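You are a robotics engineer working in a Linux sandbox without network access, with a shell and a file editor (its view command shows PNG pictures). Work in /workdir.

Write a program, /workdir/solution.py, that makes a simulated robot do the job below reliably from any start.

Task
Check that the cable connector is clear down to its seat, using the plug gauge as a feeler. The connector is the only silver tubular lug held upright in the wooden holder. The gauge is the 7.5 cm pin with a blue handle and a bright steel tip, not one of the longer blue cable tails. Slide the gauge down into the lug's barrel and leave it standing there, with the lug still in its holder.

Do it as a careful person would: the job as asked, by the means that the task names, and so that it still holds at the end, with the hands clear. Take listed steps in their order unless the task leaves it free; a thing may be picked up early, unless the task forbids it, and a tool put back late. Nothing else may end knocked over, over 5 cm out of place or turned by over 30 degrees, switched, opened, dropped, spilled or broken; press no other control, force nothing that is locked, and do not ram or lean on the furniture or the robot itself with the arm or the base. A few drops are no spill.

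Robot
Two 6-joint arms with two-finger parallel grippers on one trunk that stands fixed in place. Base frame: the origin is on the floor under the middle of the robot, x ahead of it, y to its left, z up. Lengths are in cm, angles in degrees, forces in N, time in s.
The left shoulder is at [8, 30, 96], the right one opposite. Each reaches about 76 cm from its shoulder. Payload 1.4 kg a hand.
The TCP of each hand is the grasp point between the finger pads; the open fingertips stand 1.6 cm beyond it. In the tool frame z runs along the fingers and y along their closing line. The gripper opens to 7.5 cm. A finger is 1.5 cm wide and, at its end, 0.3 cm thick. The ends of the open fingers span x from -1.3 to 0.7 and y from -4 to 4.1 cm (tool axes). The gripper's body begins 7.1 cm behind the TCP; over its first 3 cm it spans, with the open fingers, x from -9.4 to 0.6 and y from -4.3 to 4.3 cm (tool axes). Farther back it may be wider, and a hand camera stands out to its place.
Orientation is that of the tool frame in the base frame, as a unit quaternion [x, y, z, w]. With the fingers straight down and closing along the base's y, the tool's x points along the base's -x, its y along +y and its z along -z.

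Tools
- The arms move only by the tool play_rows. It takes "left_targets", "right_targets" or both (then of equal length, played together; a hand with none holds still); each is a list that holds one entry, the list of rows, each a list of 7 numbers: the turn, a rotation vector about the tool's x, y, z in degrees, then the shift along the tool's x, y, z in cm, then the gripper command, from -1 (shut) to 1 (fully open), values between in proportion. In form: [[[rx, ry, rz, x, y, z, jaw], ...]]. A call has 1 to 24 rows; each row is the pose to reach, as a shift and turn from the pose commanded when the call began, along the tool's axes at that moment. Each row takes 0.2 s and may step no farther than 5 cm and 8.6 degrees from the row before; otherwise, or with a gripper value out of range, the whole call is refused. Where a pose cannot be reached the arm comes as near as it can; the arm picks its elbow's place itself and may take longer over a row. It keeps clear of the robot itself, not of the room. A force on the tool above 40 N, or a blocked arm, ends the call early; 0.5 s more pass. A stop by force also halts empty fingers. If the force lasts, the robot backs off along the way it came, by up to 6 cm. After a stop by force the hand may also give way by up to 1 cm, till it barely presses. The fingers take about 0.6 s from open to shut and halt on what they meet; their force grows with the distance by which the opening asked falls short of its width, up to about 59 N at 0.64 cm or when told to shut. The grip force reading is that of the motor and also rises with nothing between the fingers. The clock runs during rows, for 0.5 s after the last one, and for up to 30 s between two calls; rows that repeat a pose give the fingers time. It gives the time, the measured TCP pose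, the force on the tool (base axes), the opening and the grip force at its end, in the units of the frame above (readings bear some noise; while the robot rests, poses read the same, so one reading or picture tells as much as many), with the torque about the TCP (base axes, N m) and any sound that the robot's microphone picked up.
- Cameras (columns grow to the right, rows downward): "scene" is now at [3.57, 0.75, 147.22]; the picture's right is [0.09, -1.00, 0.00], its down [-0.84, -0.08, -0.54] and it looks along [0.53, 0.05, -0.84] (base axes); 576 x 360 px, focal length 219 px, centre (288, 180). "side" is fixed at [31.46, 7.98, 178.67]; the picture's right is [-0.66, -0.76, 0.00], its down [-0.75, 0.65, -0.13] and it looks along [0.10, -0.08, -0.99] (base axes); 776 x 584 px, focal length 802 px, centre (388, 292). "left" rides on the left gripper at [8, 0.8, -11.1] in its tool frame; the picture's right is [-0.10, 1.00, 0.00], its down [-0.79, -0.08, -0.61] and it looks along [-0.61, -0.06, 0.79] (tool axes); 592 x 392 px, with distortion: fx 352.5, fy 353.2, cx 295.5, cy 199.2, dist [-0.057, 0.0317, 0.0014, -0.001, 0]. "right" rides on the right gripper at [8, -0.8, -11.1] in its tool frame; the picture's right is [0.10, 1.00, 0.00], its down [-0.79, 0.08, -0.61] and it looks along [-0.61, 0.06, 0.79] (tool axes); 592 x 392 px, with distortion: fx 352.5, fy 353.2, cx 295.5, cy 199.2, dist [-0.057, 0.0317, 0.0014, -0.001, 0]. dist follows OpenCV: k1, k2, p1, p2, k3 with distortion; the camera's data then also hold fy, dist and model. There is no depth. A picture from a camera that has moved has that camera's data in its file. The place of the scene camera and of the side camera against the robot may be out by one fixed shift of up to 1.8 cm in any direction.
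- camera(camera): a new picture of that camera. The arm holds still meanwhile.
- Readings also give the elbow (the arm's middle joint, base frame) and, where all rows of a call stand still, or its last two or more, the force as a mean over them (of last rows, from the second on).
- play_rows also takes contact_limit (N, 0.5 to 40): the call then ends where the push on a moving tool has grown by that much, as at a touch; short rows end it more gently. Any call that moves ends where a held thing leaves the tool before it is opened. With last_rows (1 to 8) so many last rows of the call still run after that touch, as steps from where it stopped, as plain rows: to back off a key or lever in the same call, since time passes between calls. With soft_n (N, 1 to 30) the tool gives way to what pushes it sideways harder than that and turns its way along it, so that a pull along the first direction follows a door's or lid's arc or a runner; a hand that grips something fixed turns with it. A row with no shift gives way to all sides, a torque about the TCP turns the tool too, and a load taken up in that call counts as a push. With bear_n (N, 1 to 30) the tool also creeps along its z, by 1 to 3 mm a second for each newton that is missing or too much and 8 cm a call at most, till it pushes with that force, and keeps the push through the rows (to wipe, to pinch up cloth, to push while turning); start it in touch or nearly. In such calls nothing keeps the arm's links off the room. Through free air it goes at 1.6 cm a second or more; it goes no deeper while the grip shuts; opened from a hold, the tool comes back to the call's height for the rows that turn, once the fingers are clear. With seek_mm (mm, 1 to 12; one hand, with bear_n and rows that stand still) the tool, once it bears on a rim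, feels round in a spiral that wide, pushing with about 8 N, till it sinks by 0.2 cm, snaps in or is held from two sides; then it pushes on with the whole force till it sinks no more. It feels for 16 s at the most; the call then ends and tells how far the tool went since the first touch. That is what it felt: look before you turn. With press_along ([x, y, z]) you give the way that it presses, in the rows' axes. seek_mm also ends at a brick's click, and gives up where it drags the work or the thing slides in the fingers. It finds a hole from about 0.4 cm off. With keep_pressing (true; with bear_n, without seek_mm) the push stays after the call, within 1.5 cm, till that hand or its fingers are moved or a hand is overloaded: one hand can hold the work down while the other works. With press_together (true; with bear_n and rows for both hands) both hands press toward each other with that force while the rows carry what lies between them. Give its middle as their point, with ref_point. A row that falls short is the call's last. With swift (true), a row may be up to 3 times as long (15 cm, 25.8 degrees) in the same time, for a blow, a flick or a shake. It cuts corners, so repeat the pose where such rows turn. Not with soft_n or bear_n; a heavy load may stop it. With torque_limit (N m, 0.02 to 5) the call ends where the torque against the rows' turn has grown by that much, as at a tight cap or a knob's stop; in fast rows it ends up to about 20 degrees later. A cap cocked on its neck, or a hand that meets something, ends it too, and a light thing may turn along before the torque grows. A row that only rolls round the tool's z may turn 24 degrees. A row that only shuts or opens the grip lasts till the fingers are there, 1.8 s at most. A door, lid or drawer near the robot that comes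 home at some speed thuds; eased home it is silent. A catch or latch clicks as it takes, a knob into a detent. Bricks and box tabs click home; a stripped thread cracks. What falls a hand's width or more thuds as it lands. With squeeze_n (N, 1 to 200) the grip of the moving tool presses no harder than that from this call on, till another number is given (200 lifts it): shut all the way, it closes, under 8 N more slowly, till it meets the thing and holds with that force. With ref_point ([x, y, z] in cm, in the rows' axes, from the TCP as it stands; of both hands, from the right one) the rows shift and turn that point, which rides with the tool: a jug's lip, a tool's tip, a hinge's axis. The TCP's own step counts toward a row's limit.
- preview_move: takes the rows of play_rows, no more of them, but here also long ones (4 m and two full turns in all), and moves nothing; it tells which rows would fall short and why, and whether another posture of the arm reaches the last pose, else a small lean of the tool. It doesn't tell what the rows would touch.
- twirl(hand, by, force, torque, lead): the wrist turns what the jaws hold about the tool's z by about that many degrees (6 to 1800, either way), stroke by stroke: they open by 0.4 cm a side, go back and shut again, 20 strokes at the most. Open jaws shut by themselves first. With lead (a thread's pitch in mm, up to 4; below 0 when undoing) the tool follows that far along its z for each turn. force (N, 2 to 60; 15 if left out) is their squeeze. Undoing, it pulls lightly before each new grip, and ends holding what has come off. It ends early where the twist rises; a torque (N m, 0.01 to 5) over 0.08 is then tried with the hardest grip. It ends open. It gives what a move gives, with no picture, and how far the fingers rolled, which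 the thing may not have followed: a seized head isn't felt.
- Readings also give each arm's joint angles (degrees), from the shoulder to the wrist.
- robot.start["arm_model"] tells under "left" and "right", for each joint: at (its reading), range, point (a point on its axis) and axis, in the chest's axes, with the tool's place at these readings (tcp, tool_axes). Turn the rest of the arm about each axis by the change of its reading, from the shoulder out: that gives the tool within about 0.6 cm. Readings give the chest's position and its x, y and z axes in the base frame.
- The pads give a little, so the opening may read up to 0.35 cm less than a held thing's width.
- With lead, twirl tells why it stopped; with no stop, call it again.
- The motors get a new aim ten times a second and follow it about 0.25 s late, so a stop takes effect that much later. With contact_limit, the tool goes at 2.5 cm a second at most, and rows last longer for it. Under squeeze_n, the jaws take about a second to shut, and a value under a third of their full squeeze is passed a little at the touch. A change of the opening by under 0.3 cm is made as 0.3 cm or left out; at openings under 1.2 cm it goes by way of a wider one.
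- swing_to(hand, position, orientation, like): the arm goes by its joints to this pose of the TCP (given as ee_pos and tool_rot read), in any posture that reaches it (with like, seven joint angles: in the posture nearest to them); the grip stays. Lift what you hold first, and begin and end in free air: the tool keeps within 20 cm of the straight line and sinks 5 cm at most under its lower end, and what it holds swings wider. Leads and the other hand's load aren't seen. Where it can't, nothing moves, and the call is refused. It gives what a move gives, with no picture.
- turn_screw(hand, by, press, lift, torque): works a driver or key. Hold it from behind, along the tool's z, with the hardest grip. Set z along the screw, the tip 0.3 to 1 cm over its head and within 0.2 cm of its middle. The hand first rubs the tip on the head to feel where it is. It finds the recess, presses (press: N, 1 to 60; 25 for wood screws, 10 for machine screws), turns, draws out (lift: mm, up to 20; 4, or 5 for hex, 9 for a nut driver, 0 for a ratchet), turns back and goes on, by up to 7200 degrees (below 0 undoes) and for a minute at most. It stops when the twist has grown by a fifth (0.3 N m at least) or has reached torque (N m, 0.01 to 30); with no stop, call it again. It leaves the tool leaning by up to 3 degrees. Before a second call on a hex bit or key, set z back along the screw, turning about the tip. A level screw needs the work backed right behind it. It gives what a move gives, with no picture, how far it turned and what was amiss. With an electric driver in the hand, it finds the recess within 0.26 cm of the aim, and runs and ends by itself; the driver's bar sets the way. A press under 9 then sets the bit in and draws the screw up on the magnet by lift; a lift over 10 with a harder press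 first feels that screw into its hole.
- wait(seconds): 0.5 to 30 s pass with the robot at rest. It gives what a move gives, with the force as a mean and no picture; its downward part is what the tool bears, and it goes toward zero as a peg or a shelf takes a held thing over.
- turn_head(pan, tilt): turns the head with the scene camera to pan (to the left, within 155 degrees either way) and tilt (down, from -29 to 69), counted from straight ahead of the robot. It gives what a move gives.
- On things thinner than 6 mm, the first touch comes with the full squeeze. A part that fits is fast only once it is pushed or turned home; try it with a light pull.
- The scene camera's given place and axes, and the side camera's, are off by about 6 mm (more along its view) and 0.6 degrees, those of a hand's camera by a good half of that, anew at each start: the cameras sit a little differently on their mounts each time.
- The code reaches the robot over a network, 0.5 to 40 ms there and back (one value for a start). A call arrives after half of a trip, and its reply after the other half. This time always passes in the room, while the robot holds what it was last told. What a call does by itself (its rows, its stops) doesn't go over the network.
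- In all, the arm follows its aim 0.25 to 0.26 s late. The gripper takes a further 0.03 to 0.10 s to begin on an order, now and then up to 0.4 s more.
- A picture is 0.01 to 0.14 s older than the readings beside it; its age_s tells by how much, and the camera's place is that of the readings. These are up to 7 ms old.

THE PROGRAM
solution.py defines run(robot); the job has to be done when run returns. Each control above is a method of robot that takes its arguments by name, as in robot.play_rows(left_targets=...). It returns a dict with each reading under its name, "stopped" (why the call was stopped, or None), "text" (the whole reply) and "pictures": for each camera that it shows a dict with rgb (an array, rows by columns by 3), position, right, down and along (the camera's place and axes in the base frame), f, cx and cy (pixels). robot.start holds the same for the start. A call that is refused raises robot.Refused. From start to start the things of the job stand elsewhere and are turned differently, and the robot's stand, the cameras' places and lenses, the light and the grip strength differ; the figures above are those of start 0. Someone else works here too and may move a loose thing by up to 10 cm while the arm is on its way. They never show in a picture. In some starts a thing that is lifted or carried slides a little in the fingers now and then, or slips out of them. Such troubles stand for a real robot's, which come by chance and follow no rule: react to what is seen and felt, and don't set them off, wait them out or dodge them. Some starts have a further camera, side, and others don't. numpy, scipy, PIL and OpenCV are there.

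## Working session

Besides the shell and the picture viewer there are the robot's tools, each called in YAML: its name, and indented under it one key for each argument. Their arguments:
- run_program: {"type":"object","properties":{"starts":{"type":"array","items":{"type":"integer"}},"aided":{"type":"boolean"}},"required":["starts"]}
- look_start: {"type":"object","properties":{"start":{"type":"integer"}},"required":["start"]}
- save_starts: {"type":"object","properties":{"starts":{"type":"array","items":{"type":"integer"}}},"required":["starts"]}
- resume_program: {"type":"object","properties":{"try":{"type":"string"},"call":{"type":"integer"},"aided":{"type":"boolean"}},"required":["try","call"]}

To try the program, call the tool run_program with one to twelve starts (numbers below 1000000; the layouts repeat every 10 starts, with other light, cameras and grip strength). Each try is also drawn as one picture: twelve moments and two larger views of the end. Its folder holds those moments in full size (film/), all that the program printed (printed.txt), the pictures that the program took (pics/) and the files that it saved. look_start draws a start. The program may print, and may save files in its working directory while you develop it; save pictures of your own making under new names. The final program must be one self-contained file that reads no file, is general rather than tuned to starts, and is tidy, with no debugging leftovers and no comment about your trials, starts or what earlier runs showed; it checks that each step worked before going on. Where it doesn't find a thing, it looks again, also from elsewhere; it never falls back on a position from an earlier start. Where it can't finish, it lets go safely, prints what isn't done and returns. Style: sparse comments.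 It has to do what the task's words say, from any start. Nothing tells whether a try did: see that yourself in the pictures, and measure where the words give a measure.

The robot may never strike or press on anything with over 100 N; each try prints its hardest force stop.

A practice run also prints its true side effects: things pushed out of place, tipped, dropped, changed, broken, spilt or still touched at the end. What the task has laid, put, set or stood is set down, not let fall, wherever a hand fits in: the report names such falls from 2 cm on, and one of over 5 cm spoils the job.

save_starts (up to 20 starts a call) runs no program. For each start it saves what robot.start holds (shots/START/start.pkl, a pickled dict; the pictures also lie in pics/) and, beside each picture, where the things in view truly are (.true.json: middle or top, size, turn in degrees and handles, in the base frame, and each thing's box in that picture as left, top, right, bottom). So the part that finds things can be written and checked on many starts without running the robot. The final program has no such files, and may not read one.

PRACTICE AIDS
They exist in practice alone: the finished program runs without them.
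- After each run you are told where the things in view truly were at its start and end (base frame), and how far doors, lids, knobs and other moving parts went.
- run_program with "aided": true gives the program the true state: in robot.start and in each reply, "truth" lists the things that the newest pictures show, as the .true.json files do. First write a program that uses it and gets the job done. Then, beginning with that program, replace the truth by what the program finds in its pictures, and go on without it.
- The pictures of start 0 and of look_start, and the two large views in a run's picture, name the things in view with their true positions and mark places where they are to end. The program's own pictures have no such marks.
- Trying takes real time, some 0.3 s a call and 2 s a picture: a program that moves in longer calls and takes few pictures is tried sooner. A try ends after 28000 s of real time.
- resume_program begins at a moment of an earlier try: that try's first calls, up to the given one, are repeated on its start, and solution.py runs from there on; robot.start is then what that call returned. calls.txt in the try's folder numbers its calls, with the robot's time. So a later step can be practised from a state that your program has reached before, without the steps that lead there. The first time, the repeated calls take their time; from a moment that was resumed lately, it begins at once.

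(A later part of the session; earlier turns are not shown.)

run_program:
  starts: [1,2,3,4,5,9]

```text
start 1: the program ran to its end; ended at 130 s after 109 calls; force stops 0; side effects: none; picture: runs/007_start1/film.png
truly, at the start (base frame, cm): plug gauge middle [50.7, 19.9, 84.5], turned 94.0 degrees; first lug barrel top [47.0, 4.4, 88.7], turned 180.0 degrees; stripped tail middle [45.0, -15.6, 84.6], turned -90.0 degrees; stripped tail middle [50.0, -15.6, 84.6], turned -90.0 degrees; wire brush middle [50.0, 50.0, 86.0], turned -90.0 degrees; lug crimper pointer middle [63.0, 26.5, 91.5], turned to 0.0 degrees (shut 0.0, open 240.0); large aluminium cable lug middle [47.0, 4.4, 88.2], turned 180.0 degrees; lug holder middle [47.0, 1.4, 85.5], turned -180.0 degrees; sleeved joint middle [50.0, -60.0, 85.1], turned -90.0 degrees; sponge middle [72.0, -30.0, 85.6]; lug crimper release valve middle [59.4, 3.5, 91.4], turned to 90.0 degrees (shut 0.0, open 90.0); gland top drawer middle [56.9, 10.0, 66.3], slid to 0.0 (shut 0.0, open 36.0); lug crimper die middle [68.0, 9.8, 92.1], slid to 0.0 (shut 0.0, open 4.0); lug crimper pump lever middle [62.2, -3.5, 105.4], turned to -0.0 degrees (shut 0.0, open 32.0); lug top drawer middle [56.9, 60.0, 66.3], slid to 0.0 (shut 0.0, open 36.0); cap cupboard left door middle [40.9, -32.6, 44.2], turned to 0.0 degrees (shut 0.0, open 105.0)
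truly, at the end (base frame, cm): plug gauge middle [46.9, 3.6, 92.3], turned 47.0 degrees; first lug barrel top [47.1, 4.1, 88.7], turned 180.0 degrees; wire brush middle [50.0, 50.0, 86.0], turned -90.0 degrees; sleeved joint middle [44.0, -60.0, 85.1], turned -90.0 degrees; sleeved joint middle [50.0, -60.0, 85.1], turned -90.0 degrees; stripped tail middle [45.0, -15.6, 84.6], turned -90.0 degrees; stripped tail middle [50.0, -15.6, 84.6], turned -90.0 degrees; lug crimper pointer middle [63.0, 26.5, 91.5], turned to 0.0 degrees (shut 0.0, open 240.0); large aluminium cable lug middle [47.1, 4.1, 88.2], turned 180.0 degrees
truly, parts that move: lug crimper pointer turns from 0 (shut) to 240 (open) degrees: 0 at the start, 0 to 0 on the way, 0 at the end; lug crimper release valve turns from 0 (shut) to 90 (open) degrees: 90 at the start, 90 to 90 on the way, 90 at the end; gland top drawer slides from 0 (shut) to 360 (open) mm: 0 at the start, 0 to 0 on the way, 0 at the end; lug crimper die slides from 0 (shut) to 40 (open) mm: 0 at the start, 0 to 0 on the way, 0 at the end; lug crimper pump lever turns from 0 (shut) to 32 (open) degrees: -0 at the start, -0 to -0 on the way, -0 at the end; lug top drawer slides from 0 (shut) to 360 (open) mm: 0 at the start, 0 to 0 on the way, 0 at the end; cap cupboard left door turns from 0 (shut) to 105 (open) degrees: 0 at the start, 0 to 0 on the way, 0 at the end; gland second drawer slides from 0 (shut) to 360 (open) mm: 0 at the start, 0 to 0 on the way, 0 at the end
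The gauge stands in the lug's barrel, down at the seat.
[]

start 2: the program ran to its end; ended at 126 s after 111 calls; force stops 0; side effects: none; picture: runs/007_start2/film.png
truly, at the start (base frame, cm): plug gauge middle [52.7, 20.2, 84.5], turned 128.0 degrees; first lug barrel top [47.0, 7.5, 88.7], turned -180.0 degrees; stripped tail middle [45.0, -12.5, 84.6], turned -90.0 degrees; wire brush middle [50.0, 50.0, 86.0], turned -90.0 degrees; stripped tail middle [50.0, -12.5, 84.6], turned -90.0 degrees; lug crimper pointer middle [63.0, 26.5, 91.5], turned to 0.0 degrees (shut 0.0, open 240.0); large aluminium cable lug middle [47.0, 7.5, 88.2], turned -180.0 degrees; lug holder middle [47.0, 4.5, 85.5], turned -180.0 degrees; sponge middle [72.0, -30.0, 85.6]; lug crimper release valve middle [59.4, 3.5, 91.4], turned to 90.0 degrees (shut 0.0, open 90.0); gland top drawer middle [56.9, 10.0, 66.3], slid to 0.0 (shut 0.0, open 36.0); lug crimper die middle [68.0, 9.8, 92.1], slid to 0.0 (shut 0.0, open 4.0); lug crimper pump lever middle [62.2, -3.5, 105.4], turned to -0.0 degrees (shut 0.0, open 32.0); lug top drawer middle [56.9, 60.0, 66.3], slid to 0.0 (shut 0.0, open 36.0); cap cupboard left door middle [40.9, -32.6, 44.2], turned to 0.0 degrees (shut 0.0, open 105.0)
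truly, at the end (base frame, cm): plug gauge middle [47.1, 7.4, 92.3], turned -41.0 degrees; first lug barrel top [47.1, 7.5, 88.7], turned 180.0 degrees; wire brush middle [50.0, 50.0, 86.0], turned -90.0 degrees; sleeved joint middle [44.0, -60.0, 85.1], turned -90.0 degrees; sleeved joint middle [50.0, -60.0, 85.1], turned -90.0 degrees; stripped tail middle [45.0, -12.5, 84.6], turned -90.0 degrees; lug crimper pointer middle [63.0, 26.5, 91.5], turned to 0.0 degrees (shut 0.0, open 240.0); stripped tail middle [50.0, -12.5, 84.6], turned -90.0 degrees; large aluminium cable lug middle [47.1, 7.5, 88.2], turned 180.0 degrees; lug holder middle [47.0, 4.5, 85.5], turned 180.0 degrees
truly, parts that move: lug crimper pointer turns from 0 (shut) to 240 (open) degrees: 0 at the start, 0 to 0 on the way, 0 at the end; lug crimper release valve turns from 0 (shut) to 90 (open) degrees: 90 at the start, 90 to 90 on the way, 90 at the end; gland top drawer slides from 0 (shut) to 360 (open) mm: 0 at the start, 0 to 0 on the way, 0 at the end; lug crimper die slides from 0 (shut) to 40 (open) mm: 0 at the start, 0 to 0 on the way, 0 at the end; lug crimper pump lever turns from 0 (shut) to 32 (open) degrees: -0 at the start, -0 to -0 on the way, -0 at the end; lug top drawer slides from 0 (shut) to 360 (open) mm: 0 at the start, 0 to 0 on the way, 0 at the end; cap cupboard left door turns from 0 (shut) to 105 (open) degrees: 0 at the start, 0 to 0 on the way, 0 at the end; gland second drawer slides from 0 (shut) to 360 (open) mm: 0 at the start, 0 to 0 on the way, 0 at the end
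The gauge stands in the lug's barrel, down at the seat.
[]

start 3: the program ran to its end; ended at 238 s after 179 calls; force stops 0; side effects: none; picture: runs/007_start3/film.png
truly, at the start (base frame, cm): plug gauge middle [45.3, 3.7, 84.5], turned 137.0 degrees; first lug barrel top [47.0, -26.0, 88.7], turned 180.0 degrees; lug holder middle [47.0, -29.0, 85.5], turned 180.0 degrees; large aluminium cable lug middle [47.0, -26.0, 88.2], turned 180.0 degrees; wire brush middle [50.0, 40.0, 86.0], turned -90.0 degrees; stripped tail middle [45.0, -46.0, 84.6], turned -90.0 degrees; stripped tail middle [50.0, -46.0, 84.6], turned -90.0 degrees; lug crimper release valve middle [59.4, -6.5, 91.4], turned to 90.0 degrees (shut 0.0, open 90.0); lug crimper pump lever middle [62.2, -13.5, 105.4], turned to -0.0 degrees (shut 0.0, open 32.0); sponge middle [72.0, -40.0, 85.6]; lug top drawer middle [56.9, 50.0, 66.3], slid to 0.0 (shut 0.0, open 36.0); sleeved joint middle [44.0, -70.0, 85.1], turned -90.0 degrees; sleeved joint middle [50.0, -70.0, 85.1], turned -90.0 degrees; gland top drawer middle [56.9, 0.0, 66.3], slid to 0.0 (shut 0.0, open 36.0); lug crimper die middle [68.0, -0.2, 92.1], slid to 0.0 (shut 0.0, open 4.0)
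truly, at the end (base frame, cm): plug gauge middle [47.0, -27.3, 92.2], turned 83.0 degrees; first lug barrel top [47.0, -26.4, 88.6], turned 180.0 degrees; stripped tail middle [45.0, -46.0, 84.6], turned -90.0 degrees; large aluminium cable lug middle [47.0, -26.4, 88.2], turned 180.0 degrees; lug holder middle [47.0, -29.0, 85.5], turned 180.0 degrees; wire brush middle [50.0, 40.0, 86.0], turned -90.0 degrees; stripped tail middle [50.0, -46.0, 84.6], turned -90.0 degrees; sleeved joint middle [44.0, -70.0, 85.1], turned -90.0 degrees; sleeved joint middle [50.0, -70.0, 85.1], turned -90.0 degrees; lug crimper pump lever middle [62.2, -13.5, 105.4], turned to -0.0 degrees (shut 0.0, open 32.0); sponge middle [72.0, -40.0, 85.6]
truly, parts that move: lug crimper release valve turns from 0 (shut) to 90 (open) degrees: 90 at the start, 90 to 90 on the way, 90 at the end; lug crimper pump lever turns from 0 (shut) to 32 (open) degrees: -0 at the start, -0 to -0 on the way, -0 at the end; lug top drawer slides from 0 (shut) to 360 (open) mm: 0 at the start, 0 to 0 on the way, 0 at the end; gland top drawer slides from 0 (shut) to 360 (open) mm: 0 at the start, 0 to 0 on the way, 0 at the end; lug crimper die slides from 0 (shut) to 40 (open) mm: 0 at the start, 0 to 0 on the way, 0 at the end; gland second drawer slides from 0 (shut) to 360 (open) mm: 0 at the start, 0 to 0 on the way, 0 at the end
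Not done: the gauge is not in the lug's barrel (no upright lug is seen on the holder).
['TROUBLE the gauge did not stay in the barrel', 'TROUBLE no upright lug is seen on the holder', 'TROUBLE no upright lug is seen on the holder', 'TROUBLE no upright lug is seen on the holder', 'TROUBLE no upright lug is seen on the holder', 'TROUBLE no upright lug is seen on the holder', 'TROUBLE no upright lug is seen on the holder']

start 4: the program ran to its end; ended at 120 s after 115 calls; force stops 0; side effects: none; picture: runs/007_start4/film.png
truly, at the start (base frame, cm): plug gauge middle [48.9, -0.3, 84.5], turned -147.0 degrees; first lug barrel top [52.0, -16.4, 88.7], turned 180.0 degrees; stripped tail middle [50.0, -36.4, 84.6], turned -90.0 degrees; lug holder middle [52.0, -19.4, 85.5], turned -180.0 degrees; stripped tail middle [55.0, -36.4, 84.6], turned -90.0 degrees; large aluminium cable lug middle [52.0, -16.4, 88.2], turned 180.0 degrees; wire brush middle [55.0, 45.0, 86.0], turned -90.0 degrees; lug crimper pointer middle [68.0, 21.5, 91.5], turned to 0.0 degrees (shut 0.0, open 240.0); sleeved joint middle [49.0, -65.0, 85.1], turned -90.0 degrees; sponge middle [77.0, -35.0, 85.6]; lug crimper release valve middle [64.4, -1.5, 91.4], turned to 90.0 degrees (shut 0.0, open 90.0); sleeved joint middle [55.0, -65.0, 85.1], turned -90.0 degrees; lug crimper pump lever middle [67.2, -8.5, 105.4], turned to -0.0 degrees (shut 0.0, open 32.0); lug top drawer middle [61.9, 55.0, 66.3], slid to 0.0 (shut 0.0, open 36.0); gland top drawer middle [61.9, 5.0, 66.3], slid to 0.0 (shut 0.0, open 36.0); lug crimper die middle [73.0, 4.8, 92.1], slid to 0.0 (shut 0.0, open 4.0)
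truly, at the end (base frame, cm): plug gauge middle [52.1, -17.3, 92.3], turned 90.0 degrees; first lug barrel top [52.0, -16.7, 88.7], turned 180.0 degrees; stripped tail middle [50.0, -36.4, 84.6], turned -90.0 degrees; wire brush middle [55.0, 45.0, 86.0], turned -90.0 degrees; stripped tail middle [55.0, -36.4, 84.6], turned -90.0 degrees; lug holder middle [52.0, -19.4, 85.5], turned 180.0 degrees; large aluminium cable lug middle [52.0, -16.7, 88.2], turned 180.0 degrees; sleeved joint middle [49.0, -65.0, 85.1], turned -90.0 degrees; sleeved joint middle [55.0, -65.0, 85.1], turned -90.0 degrees; lug crimper pointer middle [68.0, 21.5, 91.5], turned to 0.0 degrees (shut 0.0, open 240.0); insulation strip middle [52.0, 76.0, 87.1], turned -90.0 degrees
truly, parts that move: lug crimper pointer turns from 0 (shut) to 240 (open) degrees: 0 at the start, 0 to 0 on the way, 0 at the end; lug crimper release valve turns from 0 (shut) to 90 (open) degrees: 90 at the start, 90 to 90 on the way, 90 at the end; lug crimper pump lever turns from 0 (shut) to 32 (open) degrees: -0 at the start, -0 to -0 on the way, -0 at the end; lug top drawer slides from 0 (shut) to 360 (open) mm: 0 at the start, 0 to 0 on the way, 0 at the end; gland top drawer slides from 0 (shut) to 360 (open) mm: 0 at the start, 0 to 0 on the way, 0 at the end; lug crimper die slides from 0 (shut) to 40 (open) mm: 0 at the start, 0 to 0 on the way, 0 at the end; gland second drawer slides from 0 (shut) to 360 (open) mm: 0 at the start, 0 to 0 on the way, 0 at the end
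The gauge stands in the lug's barrel, down at the seat.
[]

start 5: the program ran to its end; ended at 146 s after 139 calls; force stops 0; side effects: none; picture: runs/007_start5/film.png
truly, at the start (base frame, cm): plug gauge middle [44.4, -5.4, 84.5], turned -91.0 degrees; first lug barrel top [53.4, -13.0, 88.7], turned -180.0 degrees; stripped tail middle [51.4, -33.0, 84.6], turned -90.0 degrees; wire brush middle [50.0, 40.0, 86.0], turned -90.0 degrees; stripped tail middle [56.4, -33.0, 84.6], turned -90.0 degrees; lug holder middle [53.4, -16.0, 85.5], turned -180.0 degrees; large aluminium cable lug middle [53.4, -13.0, 88.2], turned -180.0 degrees; lug crimper pointer middle [63.0, 16.5, 91.5], turned to 0.0 degrees (shut 0.0, open 240.0); lug crimper release valve middle [59.4, -6.5, 91.4], turned to 90.0 degrees (shut 0.0, open 90.0); lug crimper pump lever middle [62.2, -13.5, 105.4], turned to -0.0 degrees (shut 0.0, open 32.0); sponge middle [72.0, -40.0, 85.6]; lug top drawer middle [56.9, 50.0, 66.3], slid to 0.0 (shut 0.0, open 36.0); sleeved joint middle [44.0, -70.0, 85.1], turned -90.0 degrees; gland top drawer middle [56.9, 0.0, 66.3], slid to 0.0 (shut 0.0, open 36.0); lug crimper die middle [68.0, -0.2, 92.1], slid to 0.0 (shut 0.0, open 4.0); sleeved joint middle [50.0, -70.0, 85.1], turned -90.0 degrees
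truly, at the end (base frame, cm): plug gauge middle [46.7, 0.4, 84.5], turned -28.0 degrees; first lug barrel top [53.4, -13.0, 88.7], turned -180.0 degrees; wire brush middle [50.0, 40.0, 86.0], turned -90.0 degrees; stripped tail middle [51.4, -33.0, 84.6], turned -90.0 degrees; stripped tail middle [56.4, -33.0, 84.6], turned -90.0 degrees; lug holder middle [53.4, -16.0, 85.5], turned -180.0 degrees; sleeved joint middle [44.0, -70.0, 85.1], turned -90.0 degrees; large aluminium cable lug middle [53.4, -13.0, 88.2], turned -180.0 degrees; sleeved joint middle [50.0, -70.0, 85.1], turned -90.0 degrees; lug crimper pump lever middle [62.2, -13.5, 105.4], turned to -0.0 degrees (shut 0.0, open 32.0); lug crimper pointer middle [63.0, 16.5, 91.5], turned to 0.0 degrees (shut 0.0, open 240.0); sponge middle [72.0, -40.0, 85.6]
truly, parts that move: lug crimper pointer turns from 0 (shut) to 240 (open) degrees: 0 at the start, 0 to 0 on the way, 0 at the end; lug crimper release valve turns from 0 (shut) to 90 (open) degrees: 90 at the start, 90 to 90 on the way, 90 at the end; lug crimper pump lever turns from 0 (shut) to 32 (open) degrees: -0 at the start, -0 to -0 on the way, -0 at the end; lug top drawer slides from 0 (shut) to 360 (open) mm: 0 at the start, 0 to 0 on the way, 0 at the end; gland top drawer slides from 0 (shut) to 360 (open) mm: 0 at the start, 0 to 0 on the way, 0 at the end; lug crimper die slides from 0 (shut) to 40 (open) mm: 0 at the start, 0 to 0 on the way, 0 at the end; gland second drawer slides from 0 (shut) to 360 (open) mm: 0 at the start, 0 to 0 on the way, 0 at the end
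Not done: the gauge is not in the lug's barrel (no upright lug is seen on the holder).
['TROUBLE there is no free way for the right arm', 'TROUBLE no upright lug is seen on the holder', 'TROUBLE no upright lug is seen on the holder', 'TROUBLE no upright lug is seen on the holder', 'TROUBLE no upright lug is seen on the holder', 'TROUBLE no upright lug is seen on the holder', 'TROUBLE no upright lug is seen on the holder']

start 9: the program ran to its end; ended at 106 s after 90 calls; force stops 0; side effects: none; picture: runs/007_start9/film.png
truly, at the start (base frame, cm): plug gauge middle [62.8, 4.4, 84.5], turned -176.0 degrees; first lug barrel top [62.0, -5.1, 88.7], turned -180.0 degrees; stripped tail middle [60.0, -25.1, 84.6], turned -90.0 degrees; stripped tail middle [65.0, -25.1, 84.6], turned -90.0 degrees; wire brush middle [65.0, 40.0, 86.0], turned -90.0 degrees; lug holder middle [62.0, -8.1, 85.5], turned -180.0 degrees; large aluminium cable lug middle [62.0, -5.1, 88.2], turned -180.0 degrees; lug crimper pointer middle [78.0, 16.5, 91.5], turned to 0.0 degrees (shut 0.0, open 240.0); lug crimper release valve middle [74.4, -6.5, 91.4], turned to 90.0 degrees (shut 0.0, open 90.0); lug top drawer middle [71.9, 50.0, 66.3], slid to 0.0 (shut 0.0, open 36.0); lug crimper pump lever middle [77.2, -13.5, 105.4], turned to -0.0 degrees (shut 0.0, open 32.0)
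truly, at the end (base frame, cm): plug gauge middle [62.2, -5.3, 92.3], turned 85.0 degrees; first lug barrel top [62.0, -5.1, 88.7], turned -180.0 degrees; stripped tail middle [60.0, -25.1, 84.6], turned -90.0 degrees; wire brush middle [65.0, 40.0, 86.0], turned -90.0 degrees; stripped tail middle [65.0, -25.1, 84.6], turned -90.0 degrees; sleeved joint middle [59.0, -70.0, 85.1], turned -90.0 degrees; insulation strip middle [58.7, 71.0, 87.1], turned -90.0 degrees
truly, parts that move: lug crimper pointer turns from 0 (shut) to 240 (open) degrees: 0 at the start, 0 to 0 on the way, 0 at the end; lug crimper release valve turns from 0 (shut) to 90 (open) degrees: 90 at the start, 90 to 90 on the way, 90 at the end; lug top drawer slides from 0 (shut) to 360 (open) mm: 0 at the start, 0 to 0 on the way, 0 at the end; lug crimper pump lever turns from 0 (shut) to 32 (open) degrees: -0 at the start, -0 to -0 on the way, -0 at the end; lug crimper die slides from 0 (shut) to 40 (open) mm: 0 at the start, 0 to 0 on the way, 0 at the end; gland top drawer slides from 0 (shut) to 360 (open) mm: 0 at the start, 0 to 0 on the way, 0 at the end; gland second drawer slides from 0 (shut) to 360 (open) mm: 0 at the start, 0 to 0 on the way, 0 at the end
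The gauge stands in the lug's barrel, down at the seat.
[]
```

```bash
cd /workdir; cat runs/007_start5/notes.txt; echo ------; cat runs/007_start3/notes.txt; wc -l src/*.py
```

```text
  overview (array([ 53.89, -13.82,  84.  ]), np.float64(90.08509131520987)) [45.23 -1.36 84.6 ] [ 56.88 -30.68  84.6 ] [ 51.85 -30.61  84.6 ]
    holder support 0.71
   survey right [ 53.13 -16.08  84.45   1.47   0.71]
    holder support 0.8
   survey left [ 54.49 -16.4   83.29   1.66   0.02]
   insertion left 8.49 -80.0 1.25 [-10.  60.] [26. 26.] [32. 32.] [2.26 3.  ] [1.82 3.92]
   insertion right 7.56 80.0 0.93 [-80. -10.] [20. 20.] [32. 29.] [2.56 2.83] [6.7  0.72]
    blob [45.35 -3.04 84.57] 4.24 1.39 [0.02 0.62] 0.94 [25.72 25.74] [45.34 -3.02 84.59]
  gauge [45.25 -3.4  84.59] -97.16 {'left': np.float64(1.15), 'right': np.float64(-3.65)}
    blob [44.18 -3.41 84.57] 3.78 1.03 [0.08 0.43] 0.97 [19.38 18.08] [44.23 -3.15 83.29]
   hover sees [44.23 -3.15 83.29] -94.22 tool [44.87 -3.19 89.2 ]
  gauge [44.23 -3.15 84.57] -94.22 {'left': np.float64(0.21), 'right': np.float64(-3.61)}
    blob [44.68 -2.95 84.57] 4.42 1.15 [0.03 0.78] 0.91 [17.52 17.71] [44.68 -3.05 84.72]
   hover sees [44.68 -3.05 84.72] -96.57 tool [44.06 -3.77 89.2 ]
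      settle [-0.13  0.12 -0.03] [ 0.16 -0.12 -0.64]
    blob [44.58 -2.99 84.57] 4.43 1.13 [0.02 0.85] 0.86 [16.78 16.8 ] [44.6  -2.98 84.62]
   hover sees [44.6  -2.98 84.62] -96.54 tool [44.49 -3.42 88.38]
      settle [0.32 0.13 0.19] [ 0.01  0.03 -0.44]
      settle [-0.1  -0.15 -0.6 ] [ 0.61 -0.82 -0.34]
      sink [-0.03 -0.08  1.1 ] [ 0.03  0.04 -0.2 ] [-1.3, -1.2, 0.0]
      sink [0.12 0.08 1.04] [-0.1  -0.07 -0.47] [-3.2, -1.4, 1.3]
      sink [0.27 0.15 0.98] [-0.25 -0.14 -0.74] [-0.8, 0.1, 0.9]
      sink [0.24 0.18 0.64] [-0.22 -0.17 -0.73] [3.7, 3.8, 3.0]
      sink [0.23 0.18 0.61] [-0.35 -0.28 -1.03] [4.3, 3.3, 5.7]
      sink [0.21 0.16 0.59] [-0.47 -0.37 -1.34] [6.4, 4.9, 7.2]
      sink [0.23 0.1  0.55] [-0.49 -0.31 -1.63] [2.3, 2.1, 6.7]
   width 1.04 z 86.22
   set down [44.36  1.48 84.57] -30.0 2.01 [-1.34 -6.9   1.96 -9.55  1.37] 7.5 1061
      settle [-0.01  0.1   0.15] [-0.01 -0.2   0.05]
      sink [-0.    0.08  1.95] [-0.    0.26  0.72] [5.5, 3.7, -0.7]
      sink [-0.01  0.06  1.58] [0.01 0.23 0.76] [7.8, 6.3, -0.3]
      sink [-0.02  0.06  1.26] [0.03 0.19 0.75] [7.5, 4.3, 0.6]
      sink [-0.01 -0.03  0.94] [0.03 0.25 0.74] [0.8, 0.3, 0.6]
      sink [0.08 0.12 0.95] [-0.05  0.11  0.4 ] [5.3, 3.7, 1.9]
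      sink [0.09 0.08 0.95] [-0.1   0.08  0.07] [4.2, 4.2, 2.1]
      sink [0.05 0.11 0.94] [-0.11  0.   -0.25] [5.1, 4.0, 3.6]
      sink [0.07 0.08 0.91] [-0.16 -0.03 -0.55] [6.1, 4.4, 4.6]
      sink [0.05 0.09 0.91] [-0.14 -0.04 -0.88] [5.5, 2.3, 5.8]
  gauge [44.36  1.48 84.57] -30.0 {'left': np.float64(-17.59), 'right': np.float64(2.01)}
    blob [44.74  2.25 84.57] 4.38 1.19 [0.06 0.89] 0.96 [16.8  17.88] [44.98  2.1  85.61]
   hover sees [44.98  2.1  85.61] -32.39 tool [44.43  1.61 89.04]
      settle [-0.05  0.   -0.5 ] [-0.02 -0.21 -0.15]
      settle [-0.11 -0.16 -0.34] [ 0.31 -0.3  -0.11]
    blob [44.64  2.22 84.57] 4.37 1.2 [0.04 0.97] 0.95 [16.78 17.83] [44.9   2.1  85.58]
   hover sees [44.9   2.1  85.58] -32.23 tool [44.87  1.95 88.89]
      settle [-0.02 -0.09  0.52] [ 0.31 -0.29  0.08]
      settle [0.1  0.02 0.07] [ 0.2  -0.25  0.07]
      sink [0.22 0.18 2.64] [-0.17 -0.09 -0.56] [0.7, 0.1, 2.0]
      sink [0.03 0.04 1.91] [-0.11 -0.06 -0.16] [3.2, 3.8, 1.1]
      sink [0.01 0.03 1.61] [-0.11 -0.08 -0.19] [5.0, 7.2, 1.3]
      sink [ 0.04 -0.01  1.35] [-0.15 -0.06 -0.26] [4.3, 5.9, 2.7]
      sink [0.04 0.   1.32] [-0.17 -0.07 -0.56] [2.2, 3.2, 3.2]
      sink [ 0.07 -0.06  1.3 ] [-0.23 -0.01 -0.87] [4.0, 5.2, 4.4]
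      sink [ 0.08 -0.08  1.28] [-0.24  0.01 -1.18] [2.9, 3.8, 4.8]
   width 1.04 z 86.89
   insertion right 7.56 80.0 0.93 [-80. -10.] [20. 20.] [32. 29.] [2.56 2.83] [6.7  0.72]
    no route right 0.35 [10.33 14.79] [2.13 4.31]
    no route right 0.12 [10.33 14.79] [2.13 4.31]
    no route right 0.03 [10.33 14.79] [2.13 4.31]
TROUBLE there is no free way for the right arm
  overview None [ 56.8 -33.1  84.6] [ 51.78 -33.06  84.6 ]
  overview None [ 51.09 -33.63  84.6 ] [ 56.07 -33.01  84.6 ]
  overview None [ 52.57 -33.35  84.6 ] [ 57.6  -33.32  84.6 ]
  overview (array([ 55.21, -17.27,  84.  ]), np.float64(89.93476104736328)) [ 56.92 -32.88  84.6 ] [ 51.81 -32.82  84.6 ]
TROUBLE no upright lug is seen on the holder
  overview None [ 51.82 -33.02  84.6 ] [ 56.72 -33.11  84.6 ]
  overview None [ 51.09 -33.58  84.6 ] [ 56.06 -32.96  84.6 ]
  overview None [ 52.59 -33.22  84.6 ] [ 57.62 -33.23  84.6 ]
  overview (array([ 55.17, -17.25,  84.  ]), np.float64(89.9588088989258)) [ 56.8  -32.92  84.6 ] [ 51.84 -32.92  84.6 ]
TROUBLE no upright lug is seen on the holder
  overview None [ 51.75 -33.01  84.6 ] [ 56.75 -33.08  84.6 ]
  overview None [ 51.1  -33.62  84.6 ] [ 56.07 -32.93  84.6 ]
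  overview None [ 57.65 -33.36  84.6 ] [ 52.57 -33.41  84.6 ]
  overview (array([ 55.2 , -17.18,  84.  ]), np.float64(87.3622055053711)) [ 51.84 -32.85  84.6 ] [ 56.79 -32.88  84.6 ]
TROUBLE no upright lug is seen on the holder
  overview None [ 56.79 -33.16  84.6 ] [ 51.77 -33.05  84.6 ]
  overview None [ 51.08 -33.64  84.6 ] [ 56.07 -32.99  84.6 ]
  overview None [ 52.55 -33.37  84.6 ] [ 57.62 -33.25  84.6 ]
  overview (array([ 55.16, -17.22,  84.  ]), np.float64(87.03529357910156)) [ 56.89 -32.89  84.6 ] [ 51.86 -32.89  84.6 ]
TROUBLE no upright lug is seen on the holder
  overview None [ 51.82 -33.07  84.6 ] [ 56.82 -33.08  84.6 ]
  overview None [ 51.1  -33.58  84.6 ] [ 56.07 -32.92  84.6 ]
  overview None [ 52.55 -33.3   84.6 ] [ 57.6  -33.26  84.6 ]
  overview (array([ 55.2 , -17.22,  84.  ]), np.float64(79.45142364501955)) [ 51.85 -32.91  84.6 ] [ 56.89 -32.95  84.6 ]
TROUBLE no upright lug is seen on the holder
  overview None [ 57.   -33.08  84.6 ] [ 51.87 -33.11  84.6 ]
  overview None [ 51.1  -33.56  84.6 ] [ 56.08 -32.91  84.6 ]
  overview None [ 57.64 -33.32  84.6 ] [ 52.59 -33.27  84.6 ]
  overview (array([ 55.19, -17.16,  84.  ]), np.float64(87.14376831054688)) [ 51.84 -32.77  84.6 ] [ 56.82 -32.87  84.6 ]
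TROUBLE no upright lug is seen on the holder
      settle [0.03 0.04 0.05] [-0.02  0.59 -0.23]
      sink [-0.03 -0.07  1.62] [-0.07  0.17 -0.35] [-2.7, -5.7, -0.3]
      sink [0.05 0.1  1.52] [-0.13  0.04 -0.58] [-0.7, -2.1, 1.6]
      sink [0.13 0.11 1.29] [-0.24 -0.03 -0.68] [-1.0, 0.2, 1.1]
      sink [-0.04 -0.05  0.63] [-0.15  0.06 -0.35] [0.1, 0.4, 0.1]
      sink [-0.02  0.03  0.53] [-0.14  0.01 -0.58] [-1.8, -1.5, 0.7]
      sink [-0.05 -0.02  0.02] [-0.1   0.04 -0.4 ] [1.2, 1.5, 1.6]
      sink [-0.01 -0.05  0.  ] [-0.11  0.09 -0.71] [2.2, 3.0, 3.0]
      sink [ 0.04 -0.09 -0.01] [-0.16  0.16 -1.03] [3.2, 4.7, 4.3]
      sink [ 0.   -0.04 -0.05] [-0.12  0.11 -1.32] [-0.1, 1.5, 3.9]
------
  overview (array([ 46.92, -27.92,  84.  ]), np.float64(89.94619750976562)) [46.44  3.47 84.6 ] [ 49.99 -44.62  84.6 ] [ 45.14 -44.7   84.6 ]
    holder support 0.81
   survey right [ 46.8  -27.96  84.68   2.07   0.02]
    holder support 0.71
   survey left [ 46.57 -29.55  84.33   0.84   0.2 ]
   insertion left 9.74 -60.0 1.83 [10. 70.] [26. 26.] [32. 29.] [2.26 2.64] [1.28 2.11]
   insertion right 8.69 70.0 1.83 [-70. -30.] [20. 20.] [32. 32.] [1.31 3.  ] [6.7  0.78]
    blob [46.75  2.03 84.57] 4.33 1.11 [0.28 0.03] 0.94 [26.15 25.73] [46.95  1.88 84.23]
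  gauge [46.58  2.26 84.59] 137.96 {'left': np.float64(-5.5)}
    blob [47.56  4.29 84.57] 4.5 1.32 [0.48 0.04] 0.91 [16.65 17.35] [47.17  4.38 85.15]
   hover sees [47.17  4.38 85.15] 131.29 tool [46.24  2.63 88.99]
      settle [-0.16 -0.31  0.11] [-0.6  -0.08 -0.25]
      settle [0.12 0.02 0.29] [-0.66  0.07 -0.26]
    blob [47.17  4.48 84.57] 4.46 1.22 [0.23 0.04] 0.93 [16.94 17.35] [46.98  4.61 84.91]
   hover sees [46.98  4.61 84.91] 131.74 tool [46.83  4.64 89.1 ]
      settle [-0.24 -0.29 -1.06] [ 0.48 -1.33  0.2 ]
      settle [-0.01  0.19  0.11] [-0.08  0.2   0.06]
      sink [-0.1   0.1   1.57] [0.22 0.19 0.75] [6.6, 5.5, 0.8]
      sink [-0.02  0.05  1.23] [0.2  0.18 0.76] [11.4, 9.4, 1.1]
      sink [-0.    0.04  1.06] [0.2  0.16 0.6 ] [8.3, 7.6, 1.2]
      sink [-0.02  0.01  1.08] [0.22 0.16 0.25] [9.0, 7.1, 1.0]
      sink [-0.05  0.05  1.02] [ 0.26  0.12 -0.02] [5.3, 4.7, 2.7]
      sink [-0.09  0.    0.99] [ 0.33  0.14 -0.32] [-1.7, -1.3, 1.3]
      sink [-0.09  0.05  0.98] [ 0.33  0.09 -0.64] [5.0, 4.2, 4.1]
      sink [-0.08  0.05  0.96] [ 0.32  0.09 -0.95] [6.5, 5.9, 6.6]
   width 1.03 z 86.63
   set down [44.73  3.91 84.57] -105.0 1.97 [-2.   -3.73 -2.33 -6.    1.89] 7.0 937
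      sink [ 0.02 -0.09  2.38] [-0.01  0.19  0.29] [1.3, 1.8, 0.2]
      sink [-0.03  0.06  2.21] [0.03 0.09 0.13] [2.6, 2.1, -0.2]
      sink [0.07 0.06 1.91] [-0.05  0.05  0.1 ] [6.4, 7.0, 1.5]
      sink [-0.04 -0.05  1.03] [0.02 0.12 0.65] [6.7, 6.2, 0.4]
      sink [-0.03 -0.05  1.  ] [0.03 0.15 0.35] [7.4, 8.0, 2.3]
      sink [-0.1  -0.08  0.82] [0.12 0.21 0.2 ] [7.1, 7.9, 3.5]
      sink [-0.13 -0.08  0.78] [ 0.21  0.25 -0.09] [1.9, 1.7, 1.6]
      sink [-0.16 -0.06  0.77] [ 0.32  0.28 -0.41] [-3.4, -3.7, 1.0]
      sink [-0.11 -0.02  0.77] [ 0.27  0.24 -0.74] [4.2, 5.9, 4.7]
      sink [-0.14  0.03  0.73] [ 0.3   0.19 -1.03] [4.8, 4.3, 5.1]
  gauge [44.73  3.91 84.57] -105.0 {'left': np.float64(1.97)}
    blob [45.3   1.9  84.57] 4.11 1.15 [0.05 0.69] 0.97 [16.92 17.45] [45.22  1.86 85.09]
   hover sees [45.22  1.86 85.09] -97.41 tool [44.91  4.17 88.93]
      settle [-0.1  -0.22 -0.07] [ 0.2  -0.19  0.06]
    blob [45.26  1.96 84.57] 4.12 1.1 [0.05 0.84] 0.97 [17.6  17.68] [45.26  1.94 84.65]
   hover sees [45.26  1.94 84.65] -97.24 tool [45.12  1.64 88.68]
      settle [ 0.   -0.07  0.45] [0.38 0.12 0.19]
      settle [ 0.09 -0.15  0.14] [0.47 0.19 0.18]
      sink [ 0.08 -0.11  1.5 ] [-0.22  0.24 -0.56] [-0.4, -1.0, 1.2]
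      sink [ 0.08 -0.05  1.28] [-0.26  0.24 -0.67] [0.0, -0.2, 1.7]
      sink [-0.01  0.01  0.89] [-0.22  0.21 -0.61] [-0.8, 0.0, 1.1]
      sink [-0.06  0.04  0.53] [-0.17  0.17 -0.58] [0.8, -1.0, 1.2]
      sink [-0.02  0.    0.31] [-0.17  0.19 -0.69] [-0.1, 0.0, 0.9]
      sink [-0.01  0.01  0.3 ] [-0.17  0.18 -1.01] [1.1, -0.3, 3.7]
      sink [-0.03 -0.02  0.29] [-0.15  0.2  -1.33] [3.6, -1.5, 5.9]
   width 1.1 z 85.94
   insertion left 9.74 -60.0 1.83 [10. 70.] [26. 26.] [32. 29.] [2.26 2.64] [1.28 2.11]
    holder support 0.71
    watch off [-0.18  0.47  1.06]
    holder support 0.76
    watch off [-0.31 -1.22  0.63]
   rim [2.98 0.04 7.69] [0.99 1.44]
    track [0.62 0.56]
   tip [5.49 2.23 1.24] lean [ 3.33 -0.48] tool [ 43.66 -20.11  99.09]
      settle [ 0.21 -0.07  0.21] [0.15 0.73 0.38]
      settle [ 0.05 -0.2   0.3 ] [0.21 0.78 0.57]
      settle [-0.11  0.07 -0.48] [-0.5   0.23  0.51]
      settle [-0.17  0.07 -0.3 ] [-0.64  0.13  0.58]
    holder support 0.75
    watch off [-0.3  -1.26  0.71]
    holder support 0.7
    watch off [-0.15  0.39  0.99]
   rim [3.01 0.02 7.68] [1.43 1.05]
    track [0.59 0.37]
   tip [-0.01  0.11  0.87] lean [-0.55 -0.59] tool [ 45.76 -25.28  98.92]
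      sink [-0.07 -0.01  0.9 ] [ 0.06 -0.2   0.4 ] [-3.5, 5.0, -1.3]
      sink [ 0.01 -0.12  1.  ] [ 0.05 -0.11 -0.02] [-4.1, 6.4, 0.6]
      sink [ 0.06 -0.12  1.05] [ 0.01 -0.06 -0.4 ] [1.1, -1.5, 1.0]
      sink [ 0.02 -0.1   0.79] [ 0.05 -0.08 -0.47] [1.5, -1.8, 1.4]
      sink [ 0.03 -0.14  0.67] [ 0.04 -0.   -0.67] [1.3, -0.3, 1.1]
      sink [ 0.01 -0.01  0.33] [ 0.03 -0.04 -0.66] [0.5, -0.8, 2.1]
      sink [ 0.02 -0.07  0.13] [ 0.03  0.   -0.79] [0.7, -2.1, 2.1]
      sink [ 0.04 -0.03 -0.22] [-0.01  0.   -0.77] [1.0, -1.3, 1.4]
      sink [-0.05 -0.06 -0.56] [ 0.07  0.05 -0.76] [3.5, -5.4, 1.5]
      sink [ 0.01  0.07 -0.93] [ 0.03 -0.04 -0.72] [-0.5, 0.1, 2.0]
      sink [ 0.02  0.02 -1.2 ] [ 0.02 -0.04 -0.78] [-0.1, -0.2, 1.3]
      sink [-0.06 -0.07 -1.64] [ 0.07  0.06 -0.67] [-1.2, 1.8, 2.0]
      sink [ 0.03  0.   -1.82] [ 0.03  0.01 -0.82] [0.9, -0.4, 2.0]
      sink [ 0.01 -0.04 -2.2 ] [ 0.02  0.07 -0.77] [-0.2, 0.9, 2.5]
      sink [ 0.06  0.02 -2.51] [-0.03  0.02 -0.79] [0.7, -1.2, 1.1]
      sink [-0.03  0.04 -2.85] [ 0.02 -0.02 -0.78] [0.3, -2.4, 2.3]
      sink [ 0.09  0.03 -3.24] [-0.08 -0.02 -0.72] [-2.1, 1.7, 1.0]
      sink [ 0.08 -0.1  -3.23] [-0.11  0.06 -1.05] [0.6, -0.4, 1.6]
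      sink [ 0.04 -0.27 -3.23] [-0.07  0.24 -1.36] [1.5, -2.1, 3.3]
      sink [ 0.21 -0.22 -3.23] [-0.22  0.17 -1.69] [0.2, 0.3, 2.4]
    holder support 0.71
    watch off [-0.14  0.29  1.05]
    holder support 0.76
    watch off [-0.34 -1.21  0.67]
    track [0.45 0.56]
   tip [-0.1  -0.9  -3.07] lean [-1.19 -8.69] tool [ 45.92 -25.34  94.76]
    holder support 0.75
    watch off [-0.28 -1.22  0.63]
    holder support 0.66
    watch off [-0.18  0.41  1.18]
    track [0.81 0.86]
   tip [-0.19 -0.14 -2.89] lean [17.57 -2.68] tool [ 43.08 -20.56  93.52]
TROUBLE the gauge did not stay in the barrel
    holder support 0.67
    watch off [-0.14  0.34  1.07]
    holder support 0.73
    watch off [-0.35 -1.19  0.69]
    track [0.83 0.83]
  overview (array([ 46.66, -28.76,  84.  ]), np.float64(89.95263671874999)) [ 49.75 -45.51  84.6 ] [ 54.18 -32.13  84.6 ] [ 44.9  -45.51  84.6 ]
    holder support 0.8
   survey right [ 46.84 -28.    84.71   0.03   0.02]
    holder support 0.74
   survey left [ 46.53 -29.44  84.5    0.27   0.1 ]
    holder support 0.7
   survey right [ 46.62 -28.52  84.79   0.15   0.01]
TROUBLE no upright lug is seen on the holder
  overview (array([ 46.65, -28.75,  84.  ]), np.float64(89.95277404785156)) [ 49.76 -45.48  84.6 ] [ 54.18 -32.13  84.6 ] [ 44.9  -45.51  84.6 ]
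    holder support 0.81
   survey right [ 46.81 -28.03  84.73   0.03   0.03]
    holder support 0.72
   survey left [ 46.57 -29.49  84.45   0.27   0.14]
    holder support 0.71
   survey right [ 46.6  -28.49  84.77   0.23   0.01]
TROUBLE no upright lug is seen on the holder
  overview (array([ 46.65, -28.77,  84.  ]), np.float64(89.95263671874999)) [ 49.75 -45.51  84.6 ] [ 54.18 -32.13  84.6 ] [ 44.9  -45.51  84.6 ]
    holder support 0.82
   survey right [ 46.82 -27.97  84.69   0.04   0.02]
    holder support 0.72
   survey left [ 46.56 -29.49  84.4    0.24   0.15]
    holder support 0.7
   survey right [ 46.58 -28.48  84.83   0.22   0.02]
TROUBLE no upright lug is seen on the holder
  overview (array([ 46.66, -28.75,  84.  ]), np.float64(89.95263671874999)) [ 49.75 -45.51  84.6 ] [ 54.21 -32.15  84.6 ] [ 44.9  -45.51  84.6 ]
    holder support 0.8
   survey right [ 46.81 -28.06  84.73   0.04   0.02]
    holder support 0.72
   survey left [ 46.52 -29.42  84.46   0.31   0.15]
    holder support 0.7
   survey right [ 46.57 -28.55  84.77   0.17   0.01]
TROUBLE no upright lug is seen on the holder
  overview (array([ 46.62, -28.78,  84.  ]), np.float64(89.95269775390625)) [ 49.75 -45.51  84.6 ] [ 54.18 -32.13  84.6 ] [ 44.9  -45.51  84.6 ]
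    holder support 0.83
   survey right [ 46.8  -27.97  84.73   0.04   0.01]
    holder support 0.71
   survey left [ 46.57 -29.54  84.42   0.3    0.15]
    holder support 0.77
   survey right [ 46.59 -28.58  84.75   0.25   0.02]
TROUBLE no upright lug is seen on the holder
  overview (array([ 46.65, -28.77,  84.  ]), np.float64(89.95263671874999)) [ 49.75 -45.51  84.6 ] [ 54.18 -32.13  84.6 ] [ 44.9  -45.51  84.6 ]
    holder support 0.83
   survey right [ 46.84 -27.96  84.71   0.04   0.03]
    holder support 0.73
   survey left [ 46.55 -29.5   84.41   0.28   0.18]
    holder support 0.7
   survey right [ 46.58 -28.52  84.8    0.23   0.01]
TROUBLE no upright lug is seen on the holder
  228 src/a_geom.py
   75 src/b1_scene.py
  228 src/b2_fit.py
  214 src/c_motion.py
  123 src/d_plan.py
  327 src/e_job.py
 1195 total
```

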